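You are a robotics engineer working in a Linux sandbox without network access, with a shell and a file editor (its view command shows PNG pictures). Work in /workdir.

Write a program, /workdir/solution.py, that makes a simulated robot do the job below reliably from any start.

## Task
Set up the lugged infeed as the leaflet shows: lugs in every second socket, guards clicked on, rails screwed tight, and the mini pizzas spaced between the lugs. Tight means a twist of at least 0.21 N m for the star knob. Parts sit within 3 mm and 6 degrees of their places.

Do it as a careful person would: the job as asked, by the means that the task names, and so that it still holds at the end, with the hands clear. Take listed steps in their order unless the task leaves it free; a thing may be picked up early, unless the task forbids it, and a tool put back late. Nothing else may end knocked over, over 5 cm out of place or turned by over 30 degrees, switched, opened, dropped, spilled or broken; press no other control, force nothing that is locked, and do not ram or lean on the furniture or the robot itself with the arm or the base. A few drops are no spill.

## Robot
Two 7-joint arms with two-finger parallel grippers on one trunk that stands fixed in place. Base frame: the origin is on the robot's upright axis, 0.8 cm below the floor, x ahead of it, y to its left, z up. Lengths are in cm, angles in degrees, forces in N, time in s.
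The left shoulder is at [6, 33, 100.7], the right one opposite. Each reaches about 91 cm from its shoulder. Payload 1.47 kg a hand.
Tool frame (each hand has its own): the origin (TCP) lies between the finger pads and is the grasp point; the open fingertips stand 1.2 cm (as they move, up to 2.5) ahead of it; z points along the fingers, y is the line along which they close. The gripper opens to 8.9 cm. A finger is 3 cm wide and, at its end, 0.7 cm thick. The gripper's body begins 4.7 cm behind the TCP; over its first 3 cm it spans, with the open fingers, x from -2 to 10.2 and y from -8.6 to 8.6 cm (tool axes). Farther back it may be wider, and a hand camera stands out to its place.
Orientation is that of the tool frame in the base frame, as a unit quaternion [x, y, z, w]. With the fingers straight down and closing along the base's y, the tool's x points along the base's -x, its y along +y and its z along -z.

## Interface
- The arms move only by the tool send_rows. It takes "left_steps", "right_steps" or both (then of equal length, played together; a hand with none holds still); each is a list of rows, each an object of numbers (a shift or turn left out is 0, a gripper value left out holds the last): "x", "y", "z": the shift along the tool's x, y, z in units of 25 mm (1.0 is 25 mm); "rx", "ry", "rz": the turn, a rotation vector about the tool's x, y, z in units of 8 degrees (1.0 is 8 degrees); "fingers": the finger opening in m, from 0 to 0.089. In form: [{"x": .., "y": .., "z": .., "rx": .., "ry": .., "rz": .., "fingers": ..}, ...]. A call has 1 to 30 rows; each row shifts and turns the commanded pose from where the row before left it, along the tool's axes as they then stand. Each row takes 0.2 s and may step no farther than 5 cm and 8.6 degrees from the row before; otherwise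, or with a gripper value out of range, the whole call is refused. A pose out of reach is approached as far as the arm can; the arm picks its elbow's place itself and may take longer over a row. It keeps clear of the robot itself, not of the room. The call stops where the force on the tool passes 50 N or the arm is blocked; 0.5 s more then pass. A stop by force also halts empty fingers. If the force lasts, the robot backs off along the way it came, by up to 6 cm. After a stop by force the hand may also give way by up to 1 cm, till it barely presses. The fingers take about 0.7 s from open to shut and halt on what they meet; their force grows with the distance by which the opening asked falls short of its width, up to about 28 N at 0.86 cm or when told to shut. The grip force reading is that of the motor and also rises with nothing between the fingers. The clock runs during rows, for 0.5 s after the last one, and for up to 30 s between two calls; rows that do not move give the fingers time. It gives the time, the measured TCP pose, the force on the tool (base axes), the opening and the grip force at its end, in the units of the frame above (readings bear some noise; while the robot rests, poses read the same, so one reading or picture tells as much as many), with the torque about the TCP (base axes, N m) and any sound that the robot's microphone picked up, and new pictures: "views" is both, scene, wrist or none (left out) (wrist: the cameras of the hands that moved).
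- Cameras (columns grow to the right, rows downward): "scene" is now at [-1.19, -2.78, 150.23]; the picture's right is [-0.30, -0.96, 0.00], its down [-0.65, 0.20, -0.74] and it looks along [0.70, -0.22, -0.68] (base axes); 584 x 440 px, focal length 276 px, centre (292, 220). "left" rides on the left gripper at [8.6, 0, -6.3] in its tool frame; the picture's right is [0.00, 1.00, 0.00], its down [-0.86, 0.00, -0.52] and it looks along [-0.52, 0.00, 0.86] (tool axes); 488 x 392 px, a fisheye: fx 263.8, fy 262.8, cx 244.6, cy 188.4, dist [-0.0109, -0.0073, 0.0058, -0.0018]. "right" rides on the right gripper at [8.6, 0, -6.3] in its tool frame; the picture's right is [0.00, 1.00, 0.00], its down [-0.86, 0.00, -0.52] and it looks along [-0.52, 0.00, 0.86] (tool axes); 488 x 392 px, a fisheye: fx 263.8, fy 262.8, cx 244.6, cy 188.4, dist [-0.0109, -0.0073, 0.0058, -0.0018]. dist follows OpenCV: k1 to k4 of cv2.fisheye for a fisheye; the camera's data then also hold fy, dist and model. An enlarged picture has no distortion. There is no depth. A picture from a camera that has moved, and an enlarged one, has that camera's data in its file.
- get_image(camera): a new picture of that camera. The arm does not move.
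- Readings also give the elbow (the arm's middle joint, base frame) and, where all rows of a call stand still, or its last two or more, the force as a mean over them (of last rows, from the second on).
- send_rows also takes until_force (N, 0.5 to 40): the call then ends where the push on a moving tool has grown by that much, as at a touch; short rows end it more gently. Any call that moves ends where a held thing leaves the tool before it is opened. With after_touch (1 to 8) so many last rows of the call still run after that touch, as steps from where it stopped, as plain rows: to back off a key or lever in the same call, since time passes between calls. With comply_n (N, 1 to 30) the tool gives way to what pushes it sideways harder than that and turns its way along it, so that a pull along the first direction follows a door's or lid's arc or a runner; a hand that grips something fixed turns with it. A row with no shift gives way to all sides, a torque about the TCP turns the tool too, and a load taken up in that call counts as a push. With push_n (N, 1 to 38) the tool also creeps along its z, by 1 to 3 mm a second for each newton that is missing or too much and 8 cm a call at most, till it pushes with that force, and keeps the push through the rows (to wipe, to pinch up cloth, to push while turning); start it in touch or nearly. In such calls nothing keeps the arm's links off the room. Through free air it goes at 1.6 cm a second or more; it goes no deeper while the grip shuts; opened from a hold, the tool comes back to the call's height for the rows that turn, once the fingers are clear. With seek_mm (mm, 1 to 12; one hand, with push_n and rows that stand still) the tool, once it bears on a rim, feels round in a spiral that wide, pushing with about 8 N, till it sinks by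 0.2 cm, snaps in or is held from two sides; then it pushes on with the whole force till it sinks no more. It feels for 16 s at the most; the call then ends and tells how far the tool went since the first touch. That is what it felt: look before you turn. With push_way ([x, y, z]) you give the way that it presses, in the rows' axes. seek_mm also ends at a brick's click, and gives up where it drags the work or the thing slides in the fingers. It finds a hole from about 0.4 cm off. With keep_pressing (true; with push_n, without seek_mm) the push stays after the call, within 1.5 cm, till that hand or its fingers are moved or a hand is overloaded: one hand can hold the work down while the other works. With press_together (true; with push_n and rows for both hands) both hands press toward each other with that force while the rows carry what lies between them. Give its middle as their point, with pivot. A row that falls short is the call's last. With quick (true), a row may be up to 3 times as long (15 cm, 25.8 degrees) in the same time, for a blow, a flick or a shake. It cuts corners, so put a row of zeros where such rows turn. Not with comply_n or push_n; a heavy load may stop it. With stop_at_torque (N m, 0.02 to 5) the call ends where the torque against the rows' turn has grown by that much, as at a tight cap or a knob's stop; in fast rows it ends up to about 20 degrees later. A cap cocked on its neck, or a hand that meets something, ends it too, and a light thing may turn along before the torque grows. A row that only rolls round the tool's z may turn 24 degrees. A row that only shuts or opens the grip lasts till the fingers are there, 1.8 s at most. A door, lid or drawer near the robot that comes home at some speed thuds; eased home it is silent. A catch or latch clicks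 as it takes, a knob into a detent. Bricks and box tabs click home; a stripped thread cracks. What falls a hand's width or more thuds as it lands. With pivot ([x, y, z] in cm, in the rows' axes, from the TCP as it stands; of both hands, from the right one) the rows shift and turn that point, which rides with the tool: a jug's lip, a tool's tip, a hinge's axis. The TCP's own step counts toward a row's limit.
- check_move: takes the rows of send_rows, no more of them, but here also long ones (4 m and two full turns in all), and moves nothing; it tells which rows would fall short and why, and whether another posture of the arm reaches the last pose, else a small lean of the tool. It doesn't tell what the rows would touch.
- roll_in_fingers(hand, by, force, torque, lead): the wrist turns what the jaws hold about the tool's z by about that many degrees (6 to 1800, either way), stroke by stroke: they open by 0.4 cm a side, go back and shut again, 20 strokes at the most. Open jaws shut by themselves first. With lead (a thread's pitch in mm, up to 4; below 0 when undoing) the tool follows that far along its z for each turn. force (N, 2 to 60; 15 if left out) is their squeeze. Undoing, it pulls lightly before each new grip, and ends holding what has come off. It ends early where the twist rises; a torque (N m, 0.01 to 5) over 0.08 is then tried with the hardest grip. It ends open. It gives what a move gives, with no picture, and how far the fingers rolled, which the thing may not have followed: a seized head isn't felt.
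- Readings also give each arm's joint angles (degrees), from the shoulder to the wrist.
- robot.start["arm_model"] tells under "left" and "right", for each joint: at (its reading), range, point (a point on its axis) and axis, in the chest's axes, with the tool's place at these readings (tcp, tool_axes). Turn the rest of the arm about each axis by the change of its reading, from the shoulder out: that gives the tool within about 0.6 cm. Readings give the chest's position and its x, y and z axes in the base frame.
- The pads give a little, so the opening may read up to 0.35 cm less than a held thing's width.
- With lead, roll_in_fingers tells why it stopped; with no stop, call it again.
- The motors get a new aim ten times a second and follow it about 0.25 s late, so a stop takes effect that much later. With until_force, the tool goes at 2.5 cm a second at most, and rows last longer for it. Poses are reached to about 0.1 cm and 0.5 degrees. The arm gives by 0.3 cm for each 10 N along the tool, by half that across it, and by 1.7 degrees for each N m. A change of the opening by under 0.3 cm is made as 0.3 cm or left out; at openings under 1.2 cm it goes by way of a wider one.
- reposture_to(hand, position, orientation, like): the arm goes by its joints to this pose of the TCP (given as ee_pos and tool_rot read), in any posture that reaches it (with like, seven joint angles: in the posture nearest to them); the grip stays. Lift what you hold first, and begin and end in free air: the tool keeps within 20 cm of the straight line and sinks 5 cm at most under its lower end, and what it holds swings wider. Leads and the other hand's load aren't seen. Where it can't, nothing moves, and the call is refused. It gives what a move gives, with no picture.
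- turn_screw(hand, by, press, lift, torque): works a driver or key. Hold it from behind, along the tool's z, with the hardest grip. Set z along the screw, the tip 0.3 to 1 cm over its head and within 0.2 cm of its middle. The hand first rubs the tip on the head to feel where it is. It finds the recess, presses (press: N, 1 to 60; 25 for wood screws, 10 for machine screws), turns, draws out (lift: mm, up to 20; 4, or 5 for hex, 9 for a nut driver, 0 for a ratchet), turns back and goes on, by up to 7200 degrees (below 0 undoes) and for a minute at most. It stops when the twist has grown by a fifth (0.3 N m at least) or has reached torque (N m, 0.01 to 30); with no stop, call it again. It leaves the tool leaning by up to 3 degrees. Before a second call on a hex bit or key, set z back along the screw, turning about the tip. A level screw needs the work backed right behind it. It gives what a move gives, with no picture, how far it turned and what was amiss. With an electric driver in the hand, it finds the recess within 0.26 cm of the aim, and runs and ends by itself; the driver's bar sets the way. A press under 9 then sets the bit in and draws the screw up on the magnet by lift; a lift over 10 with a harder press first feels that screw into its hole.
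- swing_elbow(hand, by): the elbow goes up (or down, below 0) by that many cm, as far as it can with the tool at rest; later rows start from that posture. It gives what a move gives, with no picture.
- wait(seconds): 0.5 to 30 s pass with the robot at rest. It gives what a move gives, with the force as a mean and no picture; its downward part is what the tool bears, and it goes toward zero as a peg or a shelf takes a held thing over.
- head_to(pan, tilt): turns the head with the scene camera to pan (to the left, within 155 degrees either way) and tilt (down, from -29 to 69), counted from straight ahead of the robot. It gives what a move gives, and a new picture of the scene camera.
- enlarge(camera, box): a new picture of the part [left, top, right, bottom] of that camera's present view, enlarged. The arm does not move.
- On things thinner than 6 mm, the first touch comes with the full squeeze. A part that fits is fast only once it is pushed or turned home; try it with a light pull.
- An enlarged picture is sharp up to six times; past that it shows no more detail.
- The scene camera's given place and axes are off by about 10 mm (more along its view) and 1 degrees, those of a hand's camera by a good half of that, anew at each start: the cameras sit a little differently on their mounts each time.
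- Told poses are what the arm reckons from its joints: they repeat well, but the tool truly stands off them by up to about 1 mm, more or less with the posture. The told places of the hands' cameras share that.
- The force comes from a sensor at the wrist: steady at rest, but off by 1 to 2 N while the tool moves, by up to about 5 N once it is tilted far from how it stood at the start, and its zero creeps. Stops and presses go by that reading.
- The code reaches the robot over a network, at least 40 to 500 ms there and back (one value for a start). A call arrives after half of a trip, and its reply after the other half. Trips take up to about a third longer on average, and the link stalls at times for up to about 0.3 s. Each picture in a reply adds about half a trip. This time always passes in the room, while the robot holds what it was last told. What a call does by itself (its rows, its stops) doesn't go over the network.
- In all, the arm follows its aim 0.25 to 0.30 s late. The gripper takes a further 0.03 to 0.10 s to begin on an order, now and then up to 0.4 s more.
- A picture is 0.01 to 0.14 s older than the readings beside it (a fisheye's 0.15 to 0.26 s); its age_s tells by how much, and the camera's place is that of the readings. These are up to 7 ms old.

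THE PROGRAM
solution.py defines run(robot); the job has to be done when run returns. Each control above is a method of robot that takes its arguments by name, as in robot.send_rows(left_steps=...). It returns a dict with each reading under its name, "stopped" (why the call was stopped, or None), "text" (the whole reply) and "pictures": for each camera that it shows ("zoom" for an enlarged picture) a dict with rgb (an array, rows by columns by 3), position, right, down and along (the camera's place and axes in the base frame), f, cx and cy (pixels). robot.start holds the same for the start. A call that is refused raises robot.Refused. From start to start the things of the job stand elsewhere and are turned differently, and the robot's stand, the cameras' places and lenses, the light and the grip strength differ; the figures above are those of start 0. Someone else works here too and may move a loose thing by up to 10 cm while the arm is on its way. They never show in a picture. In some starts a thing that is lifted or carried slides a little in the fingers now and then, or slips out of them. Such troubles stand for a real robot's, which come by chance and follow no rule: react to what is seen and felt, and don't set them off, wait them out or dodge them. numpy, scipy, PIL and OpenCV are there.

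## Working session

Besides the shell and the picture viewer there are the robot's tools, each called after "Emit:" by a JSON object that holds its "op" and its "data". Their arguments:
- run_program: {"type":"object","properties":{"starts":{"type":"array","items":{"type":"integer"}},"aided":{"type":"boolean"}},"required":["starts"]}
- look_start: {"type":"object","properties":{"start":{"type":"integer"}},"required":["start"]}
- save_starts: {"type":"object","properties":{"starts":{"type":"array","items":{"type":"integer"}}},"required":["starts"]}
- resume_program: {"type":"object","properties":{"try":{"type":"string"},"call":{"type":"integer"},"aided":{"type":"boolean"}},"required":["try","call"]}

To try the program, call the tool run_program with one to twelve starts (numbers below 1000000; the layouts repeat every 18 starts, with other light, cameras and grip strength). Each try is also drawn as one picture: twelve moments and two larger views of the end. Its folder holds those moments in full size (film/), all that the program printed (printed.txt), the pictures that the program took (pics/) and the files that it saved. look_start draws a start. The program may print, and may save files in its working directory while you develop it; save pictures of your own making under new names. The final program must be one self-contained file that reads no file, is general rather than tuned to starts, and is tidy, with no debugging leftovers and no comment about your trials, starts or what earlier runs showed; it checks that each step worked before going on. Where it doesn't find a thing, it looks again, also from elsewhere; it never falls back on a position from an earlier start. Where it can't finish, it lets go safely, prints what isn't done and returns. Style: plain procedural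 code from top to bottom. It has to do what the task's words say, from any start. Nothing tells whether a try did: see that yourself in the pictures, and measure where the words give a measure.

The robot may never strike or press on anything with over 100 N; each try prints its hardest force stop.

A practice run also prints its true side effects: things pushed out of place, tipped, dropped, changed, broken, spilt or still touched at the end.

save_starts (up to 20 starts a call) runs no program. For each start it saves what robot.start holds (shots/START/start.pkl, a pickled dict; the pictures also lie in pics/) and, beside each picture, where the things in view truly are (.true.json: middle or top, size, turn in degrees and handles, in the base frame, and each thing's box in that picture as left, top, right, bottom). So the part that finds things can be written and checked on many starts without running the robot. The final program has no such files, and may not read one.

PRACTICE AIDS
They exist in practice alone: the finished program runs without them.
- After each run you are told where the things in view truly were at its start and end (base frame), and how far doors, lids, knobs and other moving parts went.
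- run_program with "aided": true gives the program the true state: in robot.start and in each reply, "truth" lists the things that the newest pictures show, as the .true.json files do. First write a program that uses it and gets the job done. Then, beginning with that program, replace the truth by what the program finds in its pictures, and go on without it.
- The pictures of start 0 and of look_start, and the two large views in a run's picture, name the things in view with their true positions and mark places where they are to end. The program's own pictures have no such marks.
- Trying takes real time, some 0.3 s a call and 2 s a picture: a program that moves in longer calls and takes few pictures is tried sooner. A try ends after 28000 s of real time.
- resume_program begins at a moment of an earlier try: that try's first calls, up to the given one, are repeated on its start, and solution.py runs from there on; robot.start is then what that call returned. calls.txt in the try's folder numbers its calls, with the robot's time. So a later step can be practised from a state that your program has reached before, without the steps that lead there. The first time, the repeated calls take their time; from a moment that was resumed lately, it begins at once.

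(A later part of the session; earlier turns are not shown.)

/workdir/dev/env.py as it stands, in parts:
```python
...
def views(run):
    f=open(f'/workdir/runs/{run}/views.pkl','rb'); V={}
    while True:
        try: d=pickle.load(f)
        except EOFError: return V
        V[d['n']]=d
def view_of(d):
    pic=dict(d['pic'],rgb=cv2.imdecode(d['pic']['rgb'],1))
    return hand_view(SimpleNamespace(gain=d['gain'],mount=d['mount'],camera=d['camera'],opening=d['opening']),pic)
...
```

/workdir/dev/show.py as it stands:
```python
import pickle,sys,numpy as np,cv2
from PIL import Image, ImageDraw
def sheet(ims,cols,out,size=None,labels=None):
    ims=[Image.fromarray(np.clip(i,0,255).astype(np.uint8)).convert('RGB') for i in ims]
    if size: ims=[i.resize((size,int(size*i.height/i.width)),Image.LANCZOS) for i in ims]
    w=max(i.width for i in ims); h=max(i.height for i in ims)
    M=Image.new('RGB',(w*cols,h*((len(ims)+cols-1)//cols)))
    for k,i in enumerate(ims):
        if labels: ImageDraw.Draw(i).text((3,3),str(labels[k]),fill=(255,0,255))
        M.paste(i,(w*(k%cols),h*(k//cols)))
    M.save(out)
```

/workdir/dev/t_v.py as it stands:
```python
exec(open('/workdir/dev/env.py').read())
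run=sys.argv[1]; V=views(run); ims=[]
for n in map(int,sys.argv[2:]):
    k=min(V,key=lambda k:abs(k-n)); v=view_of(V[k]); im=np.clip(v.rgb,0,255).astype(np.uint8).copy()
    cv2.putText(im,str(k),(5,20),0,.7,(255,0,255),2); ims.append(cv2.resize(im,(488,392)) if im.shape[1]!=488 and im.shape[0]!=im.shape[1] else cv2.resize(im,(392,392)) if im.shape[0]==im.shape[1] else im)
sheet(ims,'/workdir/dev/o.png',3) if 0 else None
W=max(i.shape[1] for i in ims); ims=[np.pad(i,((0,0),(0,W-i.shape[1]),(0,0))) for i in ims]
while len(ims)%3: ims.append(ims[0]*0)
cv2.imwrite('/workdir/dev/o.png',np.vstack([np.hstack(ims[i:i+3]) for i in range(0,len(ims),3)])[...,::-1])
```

```bash
cd /workdir && dev/L 025_start36 539 604 170 | grep "route\|look_down\|best_post\|let_go\|true" | head -16; dev/L 025_start46 137 156 170 | grep "look_down\|best_post\|true"; dev/S "rail" 420 025_start{36,37,39,40,41,43,44,46}; for s in 36 37 39 40 41 43 44 46; do awk '/> (carry|seat|drag)_rail/{r=$4} /> fit . knob/{exit} r&&/FORCED/{f=1} f&&/let_go/{print FILENAME,r,$1,$8,$9; f=0}' runs/025_start$s/log.txt; done
```

```text
 539 955 true [-24.92 -0.71 1.71] 180.2 129
 539 955 route . guard(14.93,-13.61,-4.70 y-116.5 t0.0) (28.90,0.00,0.30 y0.0 t0.0) 0 -> leg[right c4 grasp(0.00,0.00,2.76 y180.0 t180.0) end(28.90,0.00,0.30 y180.0 t0.0)
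 546 965 true [ 14.89 -13.62 -3.63] 63.1 0
 554 978 let_go right 7.41 -> None at(21.93,-6.89,9.54 y31.6 t179.7) F[-0.1 -0.01 -0.2 ] T[ 0. -0.02 0. ] w7.39 g0.0 J[ -1 13 -6 116 2 51 57]
 558 982 look_down . 21.89 -6.86 -> (.,(65.63,-17.64,78.43 y-96.1 t0.0)) 
 567 994 best_posture list3 (65.63,-17.64,78.43 y-96.1 t0.0) guard#4(14.63,-12.52,-4.70 y-150.1 t0.0)?0.93 -> (1.00,(51.83,-30.99,73.82 y114.0 t0.5),guard#4) 
 567 994 route . guard#4(14.74,-12.30,-4.70 y-149.9 t0.0) (28.90,0.00,0.30 y0.0 t0.0) 1 -> leg[left c128 grasp(2.38,-0.00,2.82 y180.0 t128.0) end(-8.00,-5.30,0.30 y180.0 
 581 1037 let_go left 7.44 -> None at(-6.36,-8.48,8.42 y9.2 t129.3) F[ 0.42 -0.16 0. ] T[-0.01 0.03 0.03] w7.44 g0.0 J[-24 69 70 102 -35 21 -45]
 586 1045 look_down . -1.11 -7.52 -> (.,(65.63,-17.64,78.43 y-96.1 t0.0)) 
 595 1057 best_posture list3 (65.63,-17.64,78.43 y-96.1 t0.0) guard#3(2.06,-11.92,-4.70 y-89.8 t0.0)?0.55 -> (0.56,(55.39,-18.27,78.00 y-86.1 t36.7),guard#4) 
 595 1057 true [ 2.08 -10.47 0.27] 180.1 146
 595 1057 route . guard(-21.50,-14.55,-4.70 y179.5 t0.0) (28.90,0.00,0.30 y0.0 t0.0) 2 -> leg[right c10 grasp(0.05,0.00,2.86 y0.0 t176.0) end(28.90,0.00,0.30 y0.0 t0.0) T
 600 1081 true [-21.53 -14.4 -3.63] -0.9 0
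 143 217 look_down . 11.57 0.08 -> (.,(67.93,1.50,78.59 y-91.9 t0.0)) 
 152 228 best_posture list3 (67.93,1.50,78.59 y-91.9 t0.0) lug#0(8.07,5.11,0.30 y102.0 t0.0)?0.96 -> (0.00,(71.77,-6.91,75.40 y10.0 t0.0),lug) 
 152 228 true [15.36 1.3 0.61] 90.9 90
== 025_start36
728 fit_rail . 0,4: 0.01 [c right 0 c12.0 r12] <745 DROP> L E0.99 0.04 [c right 0 c4.0 r4] 0.04 0.05 <798 the force on the tool passed its limit at 50 > [s right 0 c0.0 r0] 0.07
== 025_start37
591 fit_rail . 0,4: -0.06 [d right -15.0 c16 r0] -0.13 [c right 0 c16.0 r16] <627 DROP> L E0.99 -0.08 <654 DROP> L E0.99 -0.10 <680 DROP> L E0.99 -0.06 <706 DROP> L E0.99 -0.07 <732 DROP> L E0.99 -0.10 <758 DROP> L E0.99 -0.07 <784 DROP> L E0.99 -0.07 <810 DROP> L E0.99 -0.08 <836 DROP> L E0.99 -0.09 <862 DROP> L E0.99 -0.09 <888 DROP> L <894 PRINT Stopped, since a rail could not be fitt>
== 025_start39
630 fit_rail . 0,4: -0.14 [d left -15.0 c24 r0] -0.24 [c left 0 c24.0 r24] thud, thud, thud, thud <668 DROP> L* E0.95 -0.70 [c right 0 c12.0 r12] 0.09 0.02 [s right 0 c0.0 r0] 0.13
771 fit_rail . 0,-4: L* <838 PRINT Stopped, since a rail was not found. No>
== 025_start40
549 fit_rail . 0,4: -0.10 [d left -15.0 c24 r0] -0.13 [c left 0 c16.0 r16] <587 DROP> L* E1.00 -0.03 [d right -15.0 c20 r0] -0.08 [c right 0 c14.0 r14] -0.02 -0.02 [s right 0 c0.0 r0] 0.10
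710 fit_rail . 0,-4: L* <766 PRINT Stopped, since a rail was not found. No>
== 025_start41
== 025_start43
788 fit_rail . 0,4: L -0.06 [c right 0 c10.0 r10] <809 DROP> L E0.98 -0.07 [c right 0 c8.0 r-8] <839 DROP> L E0.97 -0.10 [c right 0 c14.0 r-14] -0.07 -0.03 [s right 0 c0.0 r0] 0.31
== 025_start44
401 fit_rail . 0,4: L -0.08 [d right 15.0 c16 r0] -0.13 [c right 0 c16.0 r16] <439 DROP> L* E0.98 -0.09 [c left 0 c16.0 r16] 1.13 0.78 <518 met> L E1.00 -0.02 [c left 0 c2.0 r-2] 1.33 0.81 <566 met> L E1.00 0.36 <593 met> L E1.00 0.36 <618 met> L E1.00 0.19 [c left 0 c2.0 r-2] 1.60 0.81 <667 met> L E0.99 -0.51 [s left 0 c1.6 r0] 1.19 1.20 1.19 1.21 1.20 1.20 1.22 1.19 1.18 1.22 1.20 1.21 1.19 1.20 1.19 1.20 1.19 1.16
== 025_start46
791 fit_rail . 0,4: -0.09 [d left -15.0 c24 r0] -0.14 [c left 0 c16.0 r16] <827 DROP> L E0.97 -0.51 [c left 0 c18.0 r18] 0.09 -0.09 [s left 0 c0.8 r0] 0.04
runs/025_start36/log.txt carry_rail 747 at(14.15,4.37,13.54 y179.9
runs/025_start37/log.txt carry_rail 629 at(15.99,2.99,13.58 y-179.9
runs/025_start39/log.txt carry_rail 670 at(-9.95,-3.79,13.48 y-179.9
runs/025_start40/log.txt carry_rail 589 at(-25.93,12.04,13.65 y0.8
runs/025_start43/log.txt carry_rail 811 at(18.22,8.22,13.68 y3.4
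runs/025_start44/log.txt carry_rail 441 at(11.29,-0.47,13.65 y179.6
runs/025_start46/log.txt carry_rail 829 at(-25.91,13.81,8.50 y0.8
```

```bash
cd /workdir && python3 dev/summ.py 025_start36 | grep "lug -" | cut -c1-200; dev/L 025_start36 470 539 150 | grep "route\|true\| q \|lower" | tail -19; python3 dev/t_v.py 025_start36 137 586 751 && cp dev/o.png /tmp/a.png && python3 dev/t_v.py 025_start46 143 146 149 && cp dev/o.png /tmp/b.png && python3 - <<'E'
exec(open('/workdir/dev/env.py').read())
ims=[]
for r,n in (('025_start37',633),('025_start40',593),('025_start44',445)):
    V=views(r); k=min(V,key=lambda k:abs(k-n)); ims.append(np.clip(view_of(V[k]).rgb,0,255).astype(np.uint8)[...,::-1])
I=[cv2.imread(f) for f in ('/tmp/a.png','/tmp/b.png')]+[np.hstack(ims)]; W=max(i.shape[1] for i in I)
cv2.imwrite('dev/o.png',np.vstack([np.pad(i,((0,0),(0,W-i.shape[1]),(0,0))) for i in I]))
E
```

```text
433 fit . lug -5,0: [none] [l16] 0.34
451 fit . lug -15,0: [none] [l4] -0.03
466 fit . lug -25,0: [none] [none] FREE lug(-33.46,-0.33,-5.92 y6.1 t1.1) DISLODGE -1.23 L E0.87 [l0] q0.79 0.03 [l0] 0.28
 476 825 q 1.0
 488 857 lower left (53.44,-0.94,79.88 y84.2 t163.1) 3 1.50 -> -1.23 at(-15.46,-13.63,0.16 y-179.4 t163.0) F[0.39 0.14 0.2 ] T[ 0. 0.05 -0.01] w2.88 g
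 506 885 true [-15.27 -13.73 -2.33] 185.1 180
 506 885 route . lug(-15.32,-13.76,-6.04 y5.6 t0.4) (-25.00,0.00,-1.40 y0.0 t0.0) 0 -> leg[left c18 grasp(0.00,0.00,5.09 y90.0 t180.0) end(-25.00,0.00
 513 913 q 0.79
 513 913 true [-15.26 -13.74 -2.39] 185.2 180
 522 932 lower left (68.30,7.22,82.26 y-6.2 t179.9) 10 -> 0.03 at(-24.97,0.07,3.80 y89.9 t180.0) F[-0.28 -1.14 4.7 ] T[-0.11 0.06 -0.01] w0.99 g28.0 J
 525 934 q 0.84
 525 934 true [-25.02 0.19 2.31] 180.2 180
 525 934 route . lug(-25.00,-0.61,-1.40 y1.5 t0.0) (-25.00,0.00,-1.40 y0.0 t0.0) 0 -> leg[left c35 grasp(0.00,0.00,5.09 y90.0 t180.0) end(-25.00,0.00,
 527 936 q 0.93
 527 936 true [-25.02 0.19 2.31] 180.2 180
 536 952 lower left (68.33,7.20,82.14 y-6.2 t180.0) 10 -> 0.28 at(-24.91,0.20,3.93 y89.9 t179.5) F[ 0.2 -2.79 8.7 ] T[0.06 0.09 0.01] w0.99 g27.6 J[22
 539 955 q 0.91
 539 955 true [-24.92 -0.71 1.71] 180.2 129
 539 955 route . guard(14.93,-13.61,-4.70 y-116.5 t0.0) (28.90,0.00,0.30 y0.0 t0.0) 0 -> leg[right c4 grasp(0.00,0.00,2.76 y180.0 t180.0) end(28.90,0.
```

View /workdir/dev/o.png

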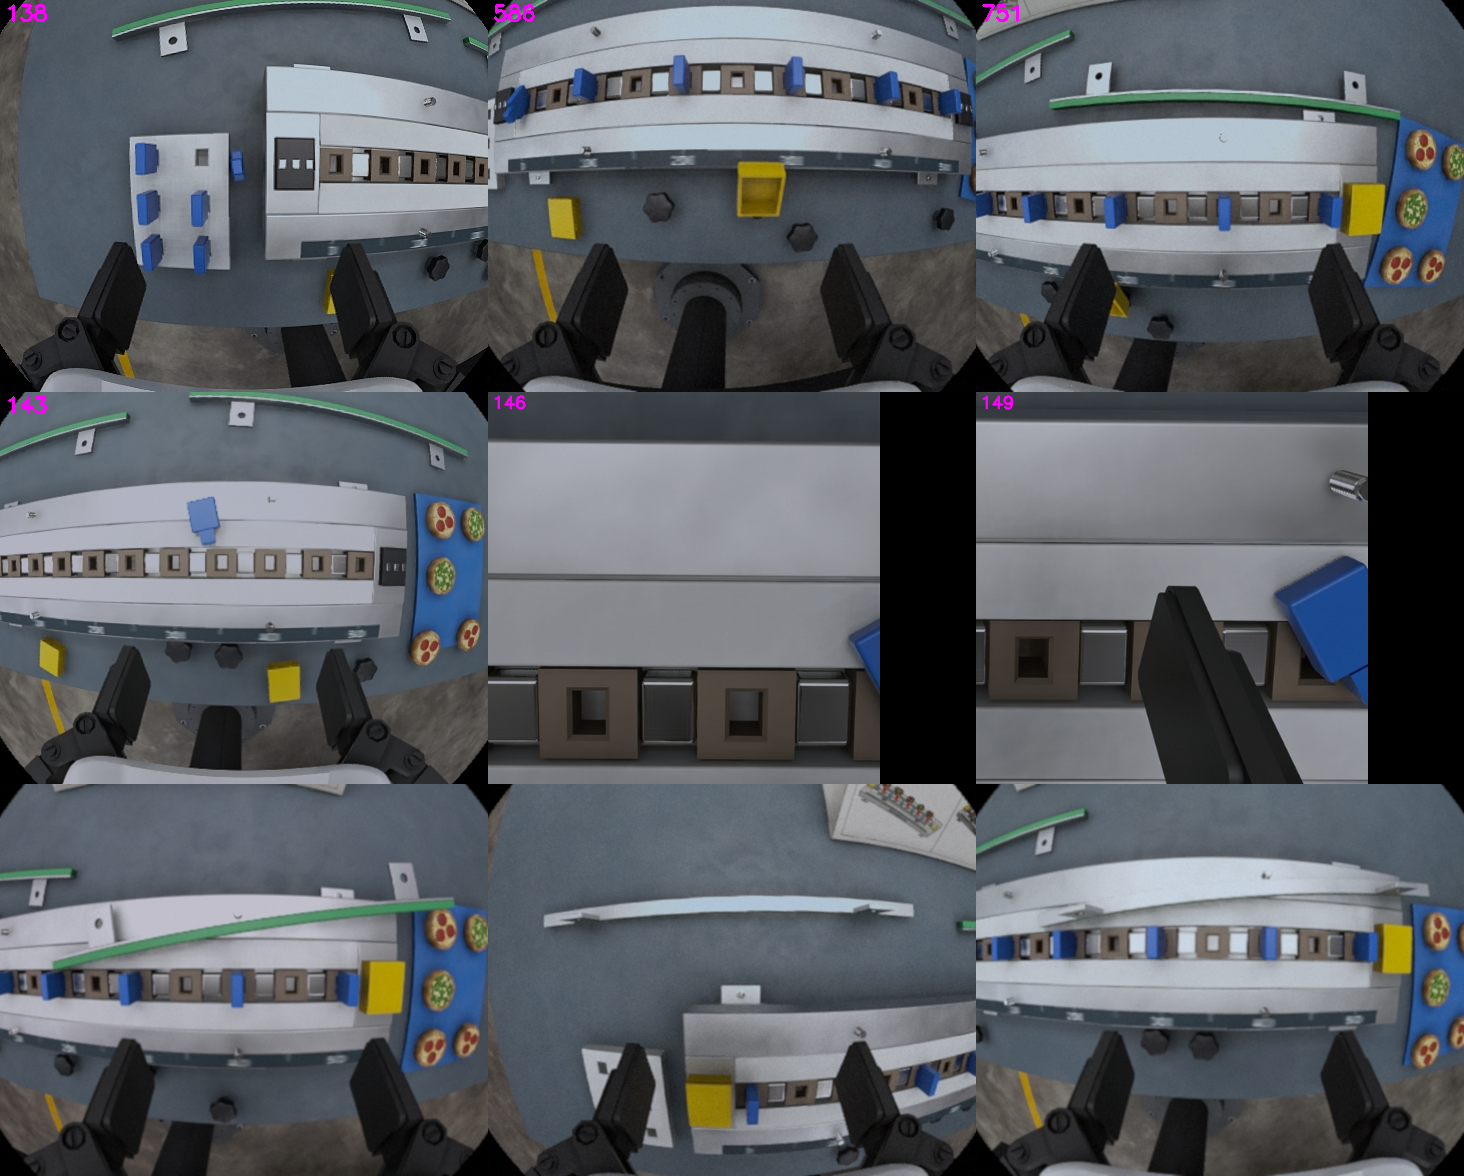

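```bash
cd /workdir && dev/L 025_start37 645 655 150 | grep "now\|true\|close_on\|lower"; dev/S " knob " 380 025_start{41,43,46} | sed 's/( [0-9.]*)\{4,\}/ .../g'; dev/S " pizza " 520 025_start{36,41,43,46}
```

```text
 645 1073 now rail(17.12,5.36,0.30 y9.1 t0.0)
 645 1073 true [16.72 7.5 1.09] 9.4 180
 652 1084 lower right (71.62,-38.15,81.56 y8.7 t172.0) 3 0.60 -> -0.08 at(32.36,4.85,2.87 y99.3 t172.1) F[0.89 0.81 0.5 ] T[-0.09 0.12 0.03] w4.14 g0.
== 025_start41
748 fit . knob 15,7: [r8] <762 DROP> L e* [r8] <845 DROP> L E0.89 [r8] <870 the knob gone> L E0.26 E0.94 E0.41 [r8] q0.68 0.04+ T T T T T q0.58
2214 fit . knob -15,7: [l0] <2223 met> L E0.55 E0.82 e* [r0] FREE knob#5(-16.44,-8.10,-2.85 y-90.1 t15.8) DISLODGE <2285 the knob gone> L E0.27 E0.97 E0.72 E0.81 [r0] FREE knob#5(-15.86,-8.03,-3.52 y-90.6 t17.4) DISLODGE <2336 the knob gone> L e* [l30] q0.6 0.66++ 0.67++ 0.69++ 0.66++ 0.68++ 0.69++ 0.64++ 0.78++ 0.75+ T T T
== 025_start43
1047 fit . knob 15,7: [r0] 0.14+ T T T <1306 the knob gone> L E0.98 e* [r0] T <1387 the knob gone> L E0.97 E0.26 E0.29 [r4] T q0.59 [r4] q0.63 T q0.59
1539 fit . knob 15,-7: [r0] <1549 DROP> L E0.13 E0.82 E0.79 [r0] FREE knob#5(17.89,-8.16,-3.15 y-89.5 t16.4) DISLODGE <1599 the knob gone> L e* [r0] FREE knob#5(-19.09,-7.79,-4.99 y-91.8 t15.5) L e* E0.82 E0.38 [l0] <1715 DROP> L E0.84 [l4] q0.64 0.00 q0.59 [r38] <1760 DROP> L [r4] q0.62 0.08+ T T T
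2060 fit . knob -15,7: [l16] 0.20+ T T T T T T <2653 the knob gone> L E0.98 E0.34 [l16] q0.6 T <2704 the knob gone> L E0.99 [l16] q0.59 T q0.64
2743 fit . knob -15,-7: L L E0.28 E0.26 <2772 REFUSED reposture_to it found no way there; n> <2775 REFUSED reposture_to it found no way there; n> <2778 REFUSED reposture_to it found no way there; n> E0.00 <2781 REFUSED reposture_to it found no way there; n> <2784 REFUSED reposture_to it found no way there; n> <2787 REFUSED reposture_to it found no way there; n> E0.00 L E0.88 [l
== 025_start46
1152 fit . knob 15,-7: [r0] <1169 DROP> L E0.58 E0.06 [r0] 0.11+ T
1514 fit . knob -15,-7: L* E0.35 L* E0.36 <1600 PRINT FAILED a knob was not found>
== 025_start36
3859 fit . pizza -20,0: [r4] <3871 DROP> L E0.99 E0.37 [l0] <3908 DROP> L E1.00 [l0] 0.01
4035 fit . pizza 20,0: [r0] -0.00 <4080 PRINT The infeed is set up.>
== 025_start41
2988 fit . pizza -20,0: [r0] <2999 DROP> L E0.90 [r0] <3025 DROP> L E0.94 [r4] <3050 DROP> L E0.91 [r8] <3083 DROP> L E0.95 [r4] 0.06 [l0] q0.68 <3133 DROP> L E0.96 [l16] 0.10 q0.75
3216 fit . pizza 0,0: [r4] <3229 the pizza gone> L E0.99 [r4] 0.33 [l0] -0.01
3291 fit . pizza 10,0: [r0] <3303 the pizza gone> L E0.98 [r0] 0.01 [r0] -0.03 [r0] 0.00 [r0] -0.02 [r0] -0.03 [r0] FREE pizza(9.87,0.30,0.30 y14.9 t0.0) SLIDE_PIZZA L E0.92 [r0] -0.02 [r0] 0.02 [r0] -0.08 [r0] -0.01 [r0] 0.22
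3520 fit . pizza 20,0: [r0] <3529 the pizza gone> L E0.99 [r0] 0.00 [r0] -0.02 [r0] -0.02 q0.67 <3626 PRINT The infeed is set up.>
== 025_start43
3057 fit . pizza -20,0: [r12] <3068 DROP> L E0.99 [r12] -0.03 [r0] FREE pizza(-20.17,0.14,0.30 y14.8 t0.0) SLIDE_PIZZA L E0.89 [l0] q0.72 -0.05
3148 fit . pizza -10,0: [r0] q0.66 <3160 DROP> L E0.96 [r0] -0.02
3196 fit . pizza 0,0: [r0] q0.73 <3209 DROP> L E0.92 [r12] q0.64 -0.07 <3249 the pizza gone> L E0.74 [r0] FREE pizza(-0.25,0.22,0.22 y0.1 t18.6) SLIDE_PIZZA L E0.73 [r0] FREE pizza(-0.36,-0.03,0.21 y-0.2 t17.0) SLIDE_PIZZA L E0.72 [r0] FREE pizza(-0.43,-0.06,0.20 y-0.2 t16.7) SLIDE_PIZZA L E0.73 [r0] FREE pizza(-0.28,-0.15,0.30 y-0.1 t0.0) SLIDE_PIZZA L E0.67 [r0] FREE pizza(-0.09,-0.20,0.14 y-0.7 t12.6) SLIDE_PIZZA L E0.70 [r0] FREE pizza(-0.16,-0.30,0.18 y1.0 t13.9) SLIDE_PIZZA L E0.70 [r8] q0.63 <3406 DROP> L E0
== 025_start46
1600 fit . pizza -20,0: [r0] <1610 DROP> L E1.00 [r0] 0.01 [l0] -0.06
1663 fit . pizza -10,0: [r0] <1676 DROP> L E1.00 [l12] <1704 DROP> L E1.00 [l0] -0.05
1792 fit . pizza 20,0: [r0] q0.79 0.00 <1833 PRINT The infeed is set up.>
```

```bash
cd /workdir && wc -l src/*.py && cat src/a_base.py
```

```text
  328 src/a_base.py
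  158 src/b_views.py
  137 src/c_bed.py
  359 src/d_parts.py
  209 src/e_plan.py
  315 src/f_handle.py
  137 src/g_rails.py
   92 src/x_run.py
 1735 total
"""Sets up the lugged infeed: lugs, guards, rails with their star knobs, then the pizzas.

Lengths are in cm, angles in degrees, poses are 4 x 4 matrices in the base frame.
The bed frame lies on top of the middle socket: x along the chain, y away from the robot.
A part's frame lies in the middle of its foot, with z up when it stands as it is fitted.
"""
import re
from contextlib import suppress
from functools import cache
from itertools import product
from types import SimpleNamespace

import cv2
import numpy as np
from numpy.linalg import inv, norm
from scipy import ndimage
from scipy.optimize import least_squares
from scipy.spatial import Delaunay
from scipy.spatial.transform import Rotation

# The infeed, in the bed frame.
WORK_HEIGHT = 80.0
TABLE_COLOUR = np.array([92.0, 101.0, 110.0])
TABLE_Z, TABLE_EDGE, FRONT_Y = -4.7, -21.0, -14.0
DECK_Z = 0.3
LUG_SEAT = -1.4
BED_HALF = (31.1, 8.45)
SOCKET_XS = np.arange(-25.0, 26.0, 5.0)
BLOCK_X = 28.9
STUD_X, STUD_Y, STUD_TOP = 15.0, 6.55, 1.6
RAIL_Y = 3.75
HOVER, CARRY_HEIGHT, SWING_HEIGHT = 4.0, 4.8, 9.5
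KNOB_SEAT, KNOB_TRAVEL, THREAD_PITCH = 0.72, 0.75, 0.125
SNUG, TIGHT = 0.24, 0.36
TRAY_Z, BOARD_Z = TABLE_Z + 2.0, TABLE_Z + 0.8
PIZZA_GRIP = 4.65

# The robot.
SHOULDERS = {"left": (6.0, 33.0, 100.7), "right": (6.0, -33.0, 100.7)}
UPPER_ARM, FOREARM, WRIST_BACK, WRIST_SIDE = 29.77, 35.12, 24.7, 7.6
MAX_STRETCH = 64.0
FULL_OPENING = 8.9
UP = np.array([0.0, 0.0, 1.0])


class Mishap(Exception):
    """One attempt went wrong; another may work."""


class Unfinished(Exception):
    """A step of the job could not be done."""


# ---------------------------------------------------------------- poses

def wrap(angle, period=360.0):
    return (angle + period / 2) % period - period / 2


def frame(position=(0, 0, 0), turn=(0, 0, 0)):
    """The pose at a position, turned by a rotation vector."""
    pose = np.eye(4)
    pose[:3, :3] = cv2.Rodrigues(np.radians(np.array(turn, float)))[0]
    pose[:3, 3] = position
    return pose


def upright(position, yaw=0.0):
    return frame(position, (0, 0, yaw))


def shifted(pose, shift):
    return frame(shift) @ pose


def raised(pose, height):
    return shifted(pose, height * UP)


def turned(pose, turn, about):
    """The pose turned by a rotation vector (base axes) about a point."""
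    return frame(about, turn) @ frame(-np.asarray(about)) @ pose


def apply(pose, points):
    return np.asarray(points, float) @ pose[:3, :3].T + pose[:3, 3]


def turn_of(pose):
    return Rotation.from_matrix(pose[:3, :3]).as_rotvec(degrees=True)


def bearing(vector):
    return np.degrees(np.arctan2(vector[1], vector[0]))


def yaw_of(pose):
    return bearing(pose[:3, 0])


def tilt_of(pose):
    return np.degrees(np.arccos(np.clip(pose[2, 2], -1, 1)))


def lean(tilt, toward):
    """The rotation vector that swings hanging fingers out toward a bearing."""
    return tilt * np.array([np.sin(np.radians(toward)), -np.cos(np.radians(toward)), 0.0])


def tool_pose(position, heading, swing=(0, 0, 0)):
    """Fingers down, with the camera side toward the heading, then swung."""
    return frame(position, swing) @ upright((0, 0, 0), heading) @ np.diag([1.0, -1.0, -1.0, 1.0])


def heading_and_swing(pose):
    axis = np.cross(-UP, pose[:3, 2])
    swing = axis / max(norm(axis), 1e-9) * np.degrees(np.arctan2(norm(axis), -pose[2, 2]))
    return yaw_of(frame(turn=-swing) @ pose), swing


def box(x, y, z):
    """The corners of a box; a single number is a half width."""
    return np.array(list(product(*[(-s, s) if np.isscalar(s) else s for s in (x, y, z)])), float)


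# ---------------------------------------------------------------- moving an arm

def make_arm(robot, name):
    arm = SimpleNamespace(robot=robot, name=name, shoulder=np.array(SHOULDERS[name]),
                          lens=robot.start["pictures"][name], mount=np.eye(4), parked=False)
    arm.gain = np.ones(3)
    arm.side = 1 if name == "right" else -1
    arm.sounds, arm.width = "", None
    take_readings(arm, robot.start)
    arm.aim = arm.pose
    arm.camera = inv(arm.pose) @ told_pose(arm.lens)
    return arm


def take_readings(arm, reply):
    turn = Rotation.from_quat(reply[arm.name + "_tool_rot"]).as_rotvec(degrees=True)
    arm.pose = frame(reply[arm.name + "_ee_pos"], turn)
    arm.force = np.array(reply[arm.name + "_wrist_force"])
    arm.torque = np.array(reply[arm.name + "_torque"])
    arm.opening = reply[arm.name + "_opening"]
    arm.squeeze = reply[arm.name + "_grip_force"]
    arm.joints = reply[arm.name + "_joint angles"]
    arm.stopped = reply["stopped"]
    arm.sounds += "".join(row for row in reply["text"].splitlines() if row.startswith("heard"))


def tip_ahead(opening):
    """How far the fingertips stand ahead of the TCP."""
    return np.sqrt(5.5 ** 2 - (opening / 2 - 0.9) ** 2) - 3.0


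def outward(arm, point):
    return bearing(point - arm.shoulder)


def stretch(arm, pose):
    """The least distance from shoulder to wrist with the tool at this pose."""
    to_wrist = apply(pose, (0, 0, -WRIST_BACK)) - arm.shoulder
    along = to_wrist @ pose[:3, 2]
    return np.hypot(along, norm(to_wrist - along * pose[:3, 2]) - WRIST_SIDE)


def reaches(arm, *poses):
    return all(stretch(arm, pose) <= MAX_STRETCH for pose in poses)


def within_reach(arm, pose):
    """The pose, leant outward as little as the arm needs to get there."""
    position = pose[:3, 3]
    options = [turned(pose, lean(tilt, outward(arm, position)), position) for tilt in range(60)]
    return min(options, key=lambda option: max(stretch(arm, option), MAX_STRETCH + 0.1))


def line(start, end, step=3.5, spin=None):
    """Poses in steps of a row from one pose to another; spin is the change of heading."""
    (heading, swing), (last_heading, last_swing) = heading_and_swing(start), heading_and_swing(end)
    spin = wrap(last_heading - heading) if spin is None else spin
    way = end[:3, 3] - start[:3, 3]
    count = int(np.ceil(max(1, norm(way) / step, (abs(spin) + norm(last_swing - swing)) / 8.3)))
    return [tool_pose(start[:3, 3] + t * way, heading + t * spin, swing + t * (last_swing - swing))
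            for t in np.arange(1, count + 1) / count]


def holds(arm):
    """Whether the part that the hand took is still between its fingers."""
    return arm.width is not None and abs(arm.opening - arm.width) < 0.7 and arm.squeeze > 0.8


def check_hold(arm):
    if arm.width is not None and not holds(arm):
        raise Mishap("the part is not in the fingers")


def send(arm, poses, opening=None, **options):
    """Drives the tool through the poses, a row each. False if the arm was stopped."""
    path = [arm.aim] + poses[:30]
    steps = [inv(a) @ b for a, b in zip(path, path[1:])]
    rows = [dict(zip(("x", "y", "z", "rx", "ry", "rz"),
                     np.r_[step[:3, 3] / 2.5, turn_of(step) / 8].round(6).tolist()))
            for step in steps]
    if opening is not None:
        rows[0]["fingers"] = round(float(np.clip(opening, 0, FULL_OPENING)) / 100, 5)
    take_readings(arm, arm.robot.send_rows(**{arm.name + "_steps": rows}, **options))
    arm.parked = False
    arm.aim = arm.pose if arm.stopped or "push_n" in options else path[-1]
    rest = poses[30:]
    if "left the tool" in (arm.stopped or ""):
        # A light grip that settles is also reported as a loss, so the fingers are asked again.
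        row = int((re.findall(r"row (\d+)", arm.stopped) or [len(rows)])[0])
        take_readings(arm, arm.robot.wait(seconds=0.5))
        rest = line(arm.aim, poses[row - 1], 0.4) + poses[row:]
    check_hold(arm)
    return not arm.stopped and (not rest or send(arm, rest, **options))


def move(arm, pose, step=3.5, **options):
    return send(arm, line(arm.aim, pose, step), **options)


def grip(arm, opening):
    send(arm, [arm.aim], opening)


def is_at(arm, pose, distance=0.14, angle=0.7):
    miss = inv(pose) @ arm.pose
    return norm(miss[:3, 3]) < distance and norm(turn_of(miss)) < angle


def settle(arm, pose):
    """Moves to a pose in free air, and makes up for what the arm stays off it."""
    for _ in range(3):
        if not move(arm, pose):
            raise Mishap(arm.stopped)
        if is_at(arm, pose):
            return
        arm.aim = arm.pose
    if not is_at(arm, pose, 0.4, 1.5):
        raise Mishap("the arm did not get there")


def posture(arm, pose):
    """Rough joint angles for a pose, with the elbow straight above the line to the wrist."""
    wrist = apply(pose, (0, 0, -WRIST_BACK)) - arm.shoulder
    fingers = pose[:3, 2] @ upright((0, 0, 0), bearing(wrist))[:3, :3]
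    tilt = np.arctan2(fingers[0], -fingers[2])
    up, out = wrist[2] - WRIST_SIDE * np.sin(tilt), norm(wrist[:2]) - WRIST_SIDE * np.cos(tilt)
    span = np.clip(np.hypot(up, out), 10, MAX_STRETCH)
    upper, fore = (np.degrees(np.arccos((a ** 2 + span ** 2 - b ** 2) / (2 * a * span)))
                   for a, b in ((UPPER_ARM, FOREARM), (FOREARM, UPPER_ARM)))
    shoulder, elbow = bearing((up, out)) - upper - 10.2, upper + fore + 23.0
    roll = np.clip(wrap(bearing(wrist) - heading_and_swing(pose)[0]), -170, 170)
    return np.array([arm.side * bearing(wrist), shoulder, 0, elbow, 0,
                     180 - np.degrees(tilt) - shoulder - elbow, arm.side * roll])


def swing_to(arm, pose):
    """Goes to a pose by the joints, which also brings the elbow back up."""
    take_readings(arm, arm.robot.reposture_to(
        hand=arm.name, position=pose[:3, 3].tolist(), like=posture(arm, pose).tolist(),
        orientation=Rotation.from_matrix(pose[:3, :3]).as_quat().tolist()))
    arm.parked = False
    arm.aim = pose if is_at(arm, pose) else arm.pose
    if arm.stopped:
        raise Mishap(arm.stopped)


def wrist_spin(arm, pose):
    """The change of heading toward a pose that keeps the last joint inside its range."""
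    ways = [outward(arm, end[:3, 3]) for end in (arm.aim, pose)]
    rolls = [wrap(heading_and_swing(end)[0] - way) for end, way in zip((arm.aim, pose), ways)]
    spin = rolls[1] - rolls[0] + wrap(ways[1] - ways[0])
    return wrap(spin) if abs(wrap(spin)) < 20 else spin


def lifted(arm, pose, height):
    """The pose raised until all of the gripper is this high over the sockets."""
    lowest = apply(pose, np.concatenate(gripper_solids(3.0)))[:, 2].min()
    return raised(pose, max(0.0, arm.bed[2, 3] + height - lowest))


def follow(arm, corners):
    """Goes along the corners of a way; an arm that gets out of shape is set right higher up."""
    way = [arm.aim] + [within_reach(arm, corner) for corner in corners]
    if not send(arm, [row for a, b in zip(way, way[1:]) for row in line(a, b)]):
        raise Mishap(arm.stopped)
    if abs(arm.joints[2]) > 50 or not is_at(arm, arm.aim, 1, 3):
        swing_over(arm, way[-1])
    settle(arm, way[-1])


def swing_over(arm, pose):
    """Lifts the hand well clear of the work, and swings it to the same height over a pose."""
    move(arm, within_reach(arm, lifted(arm, arm.aim, SWING_HEIGHT)))
    swing_to(arm, within_reach(arm, lifted(arm, pose, SWING_HEIGHT)))


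def travel(arm, pose, height, step=3.0):
    """Goes straight up, across at a height and down to the pose."""
    start, end = lifted(arm, arm.aim, height), lifted(arm, pose, height)
    follow(arm, line(arm.aim, start, step) + line(start, end, step, wrist_spin(arm, pose)))
    if not is_at(arm, pose):
        settle(arm, pose)


def park(arm):
    """Puts an empty hand out of the way, beside the robot."""
    if not arm.parked:
        heading = outward(arm, arm.bed[:3, 3]) - 80 * arm.side
        swing_over(arm, tool_pose(apply(upright(arm.shoulder, heading), (48, 0, 0)), heading))
        arm.parked = True


def go(arm, pose, opening):
    """Brings an empty hand to a pose above the work."""
    park(arm.other)
    if not is_at(arm, pose, 15, 30):
        swing_over(arm, pose)
    elif not is_at(arm, pose, 1.5, 30):
        travel(arm, within_reach(arm, lifted(arm, pose, CARRY_HEIGHT)), CARRY_HEIGHT)
    if abs(arm.opening - opening) > 0.2:
        grip(arm, opening)
    if not is_at(arm, pose):
        settle(arm, pose)
```

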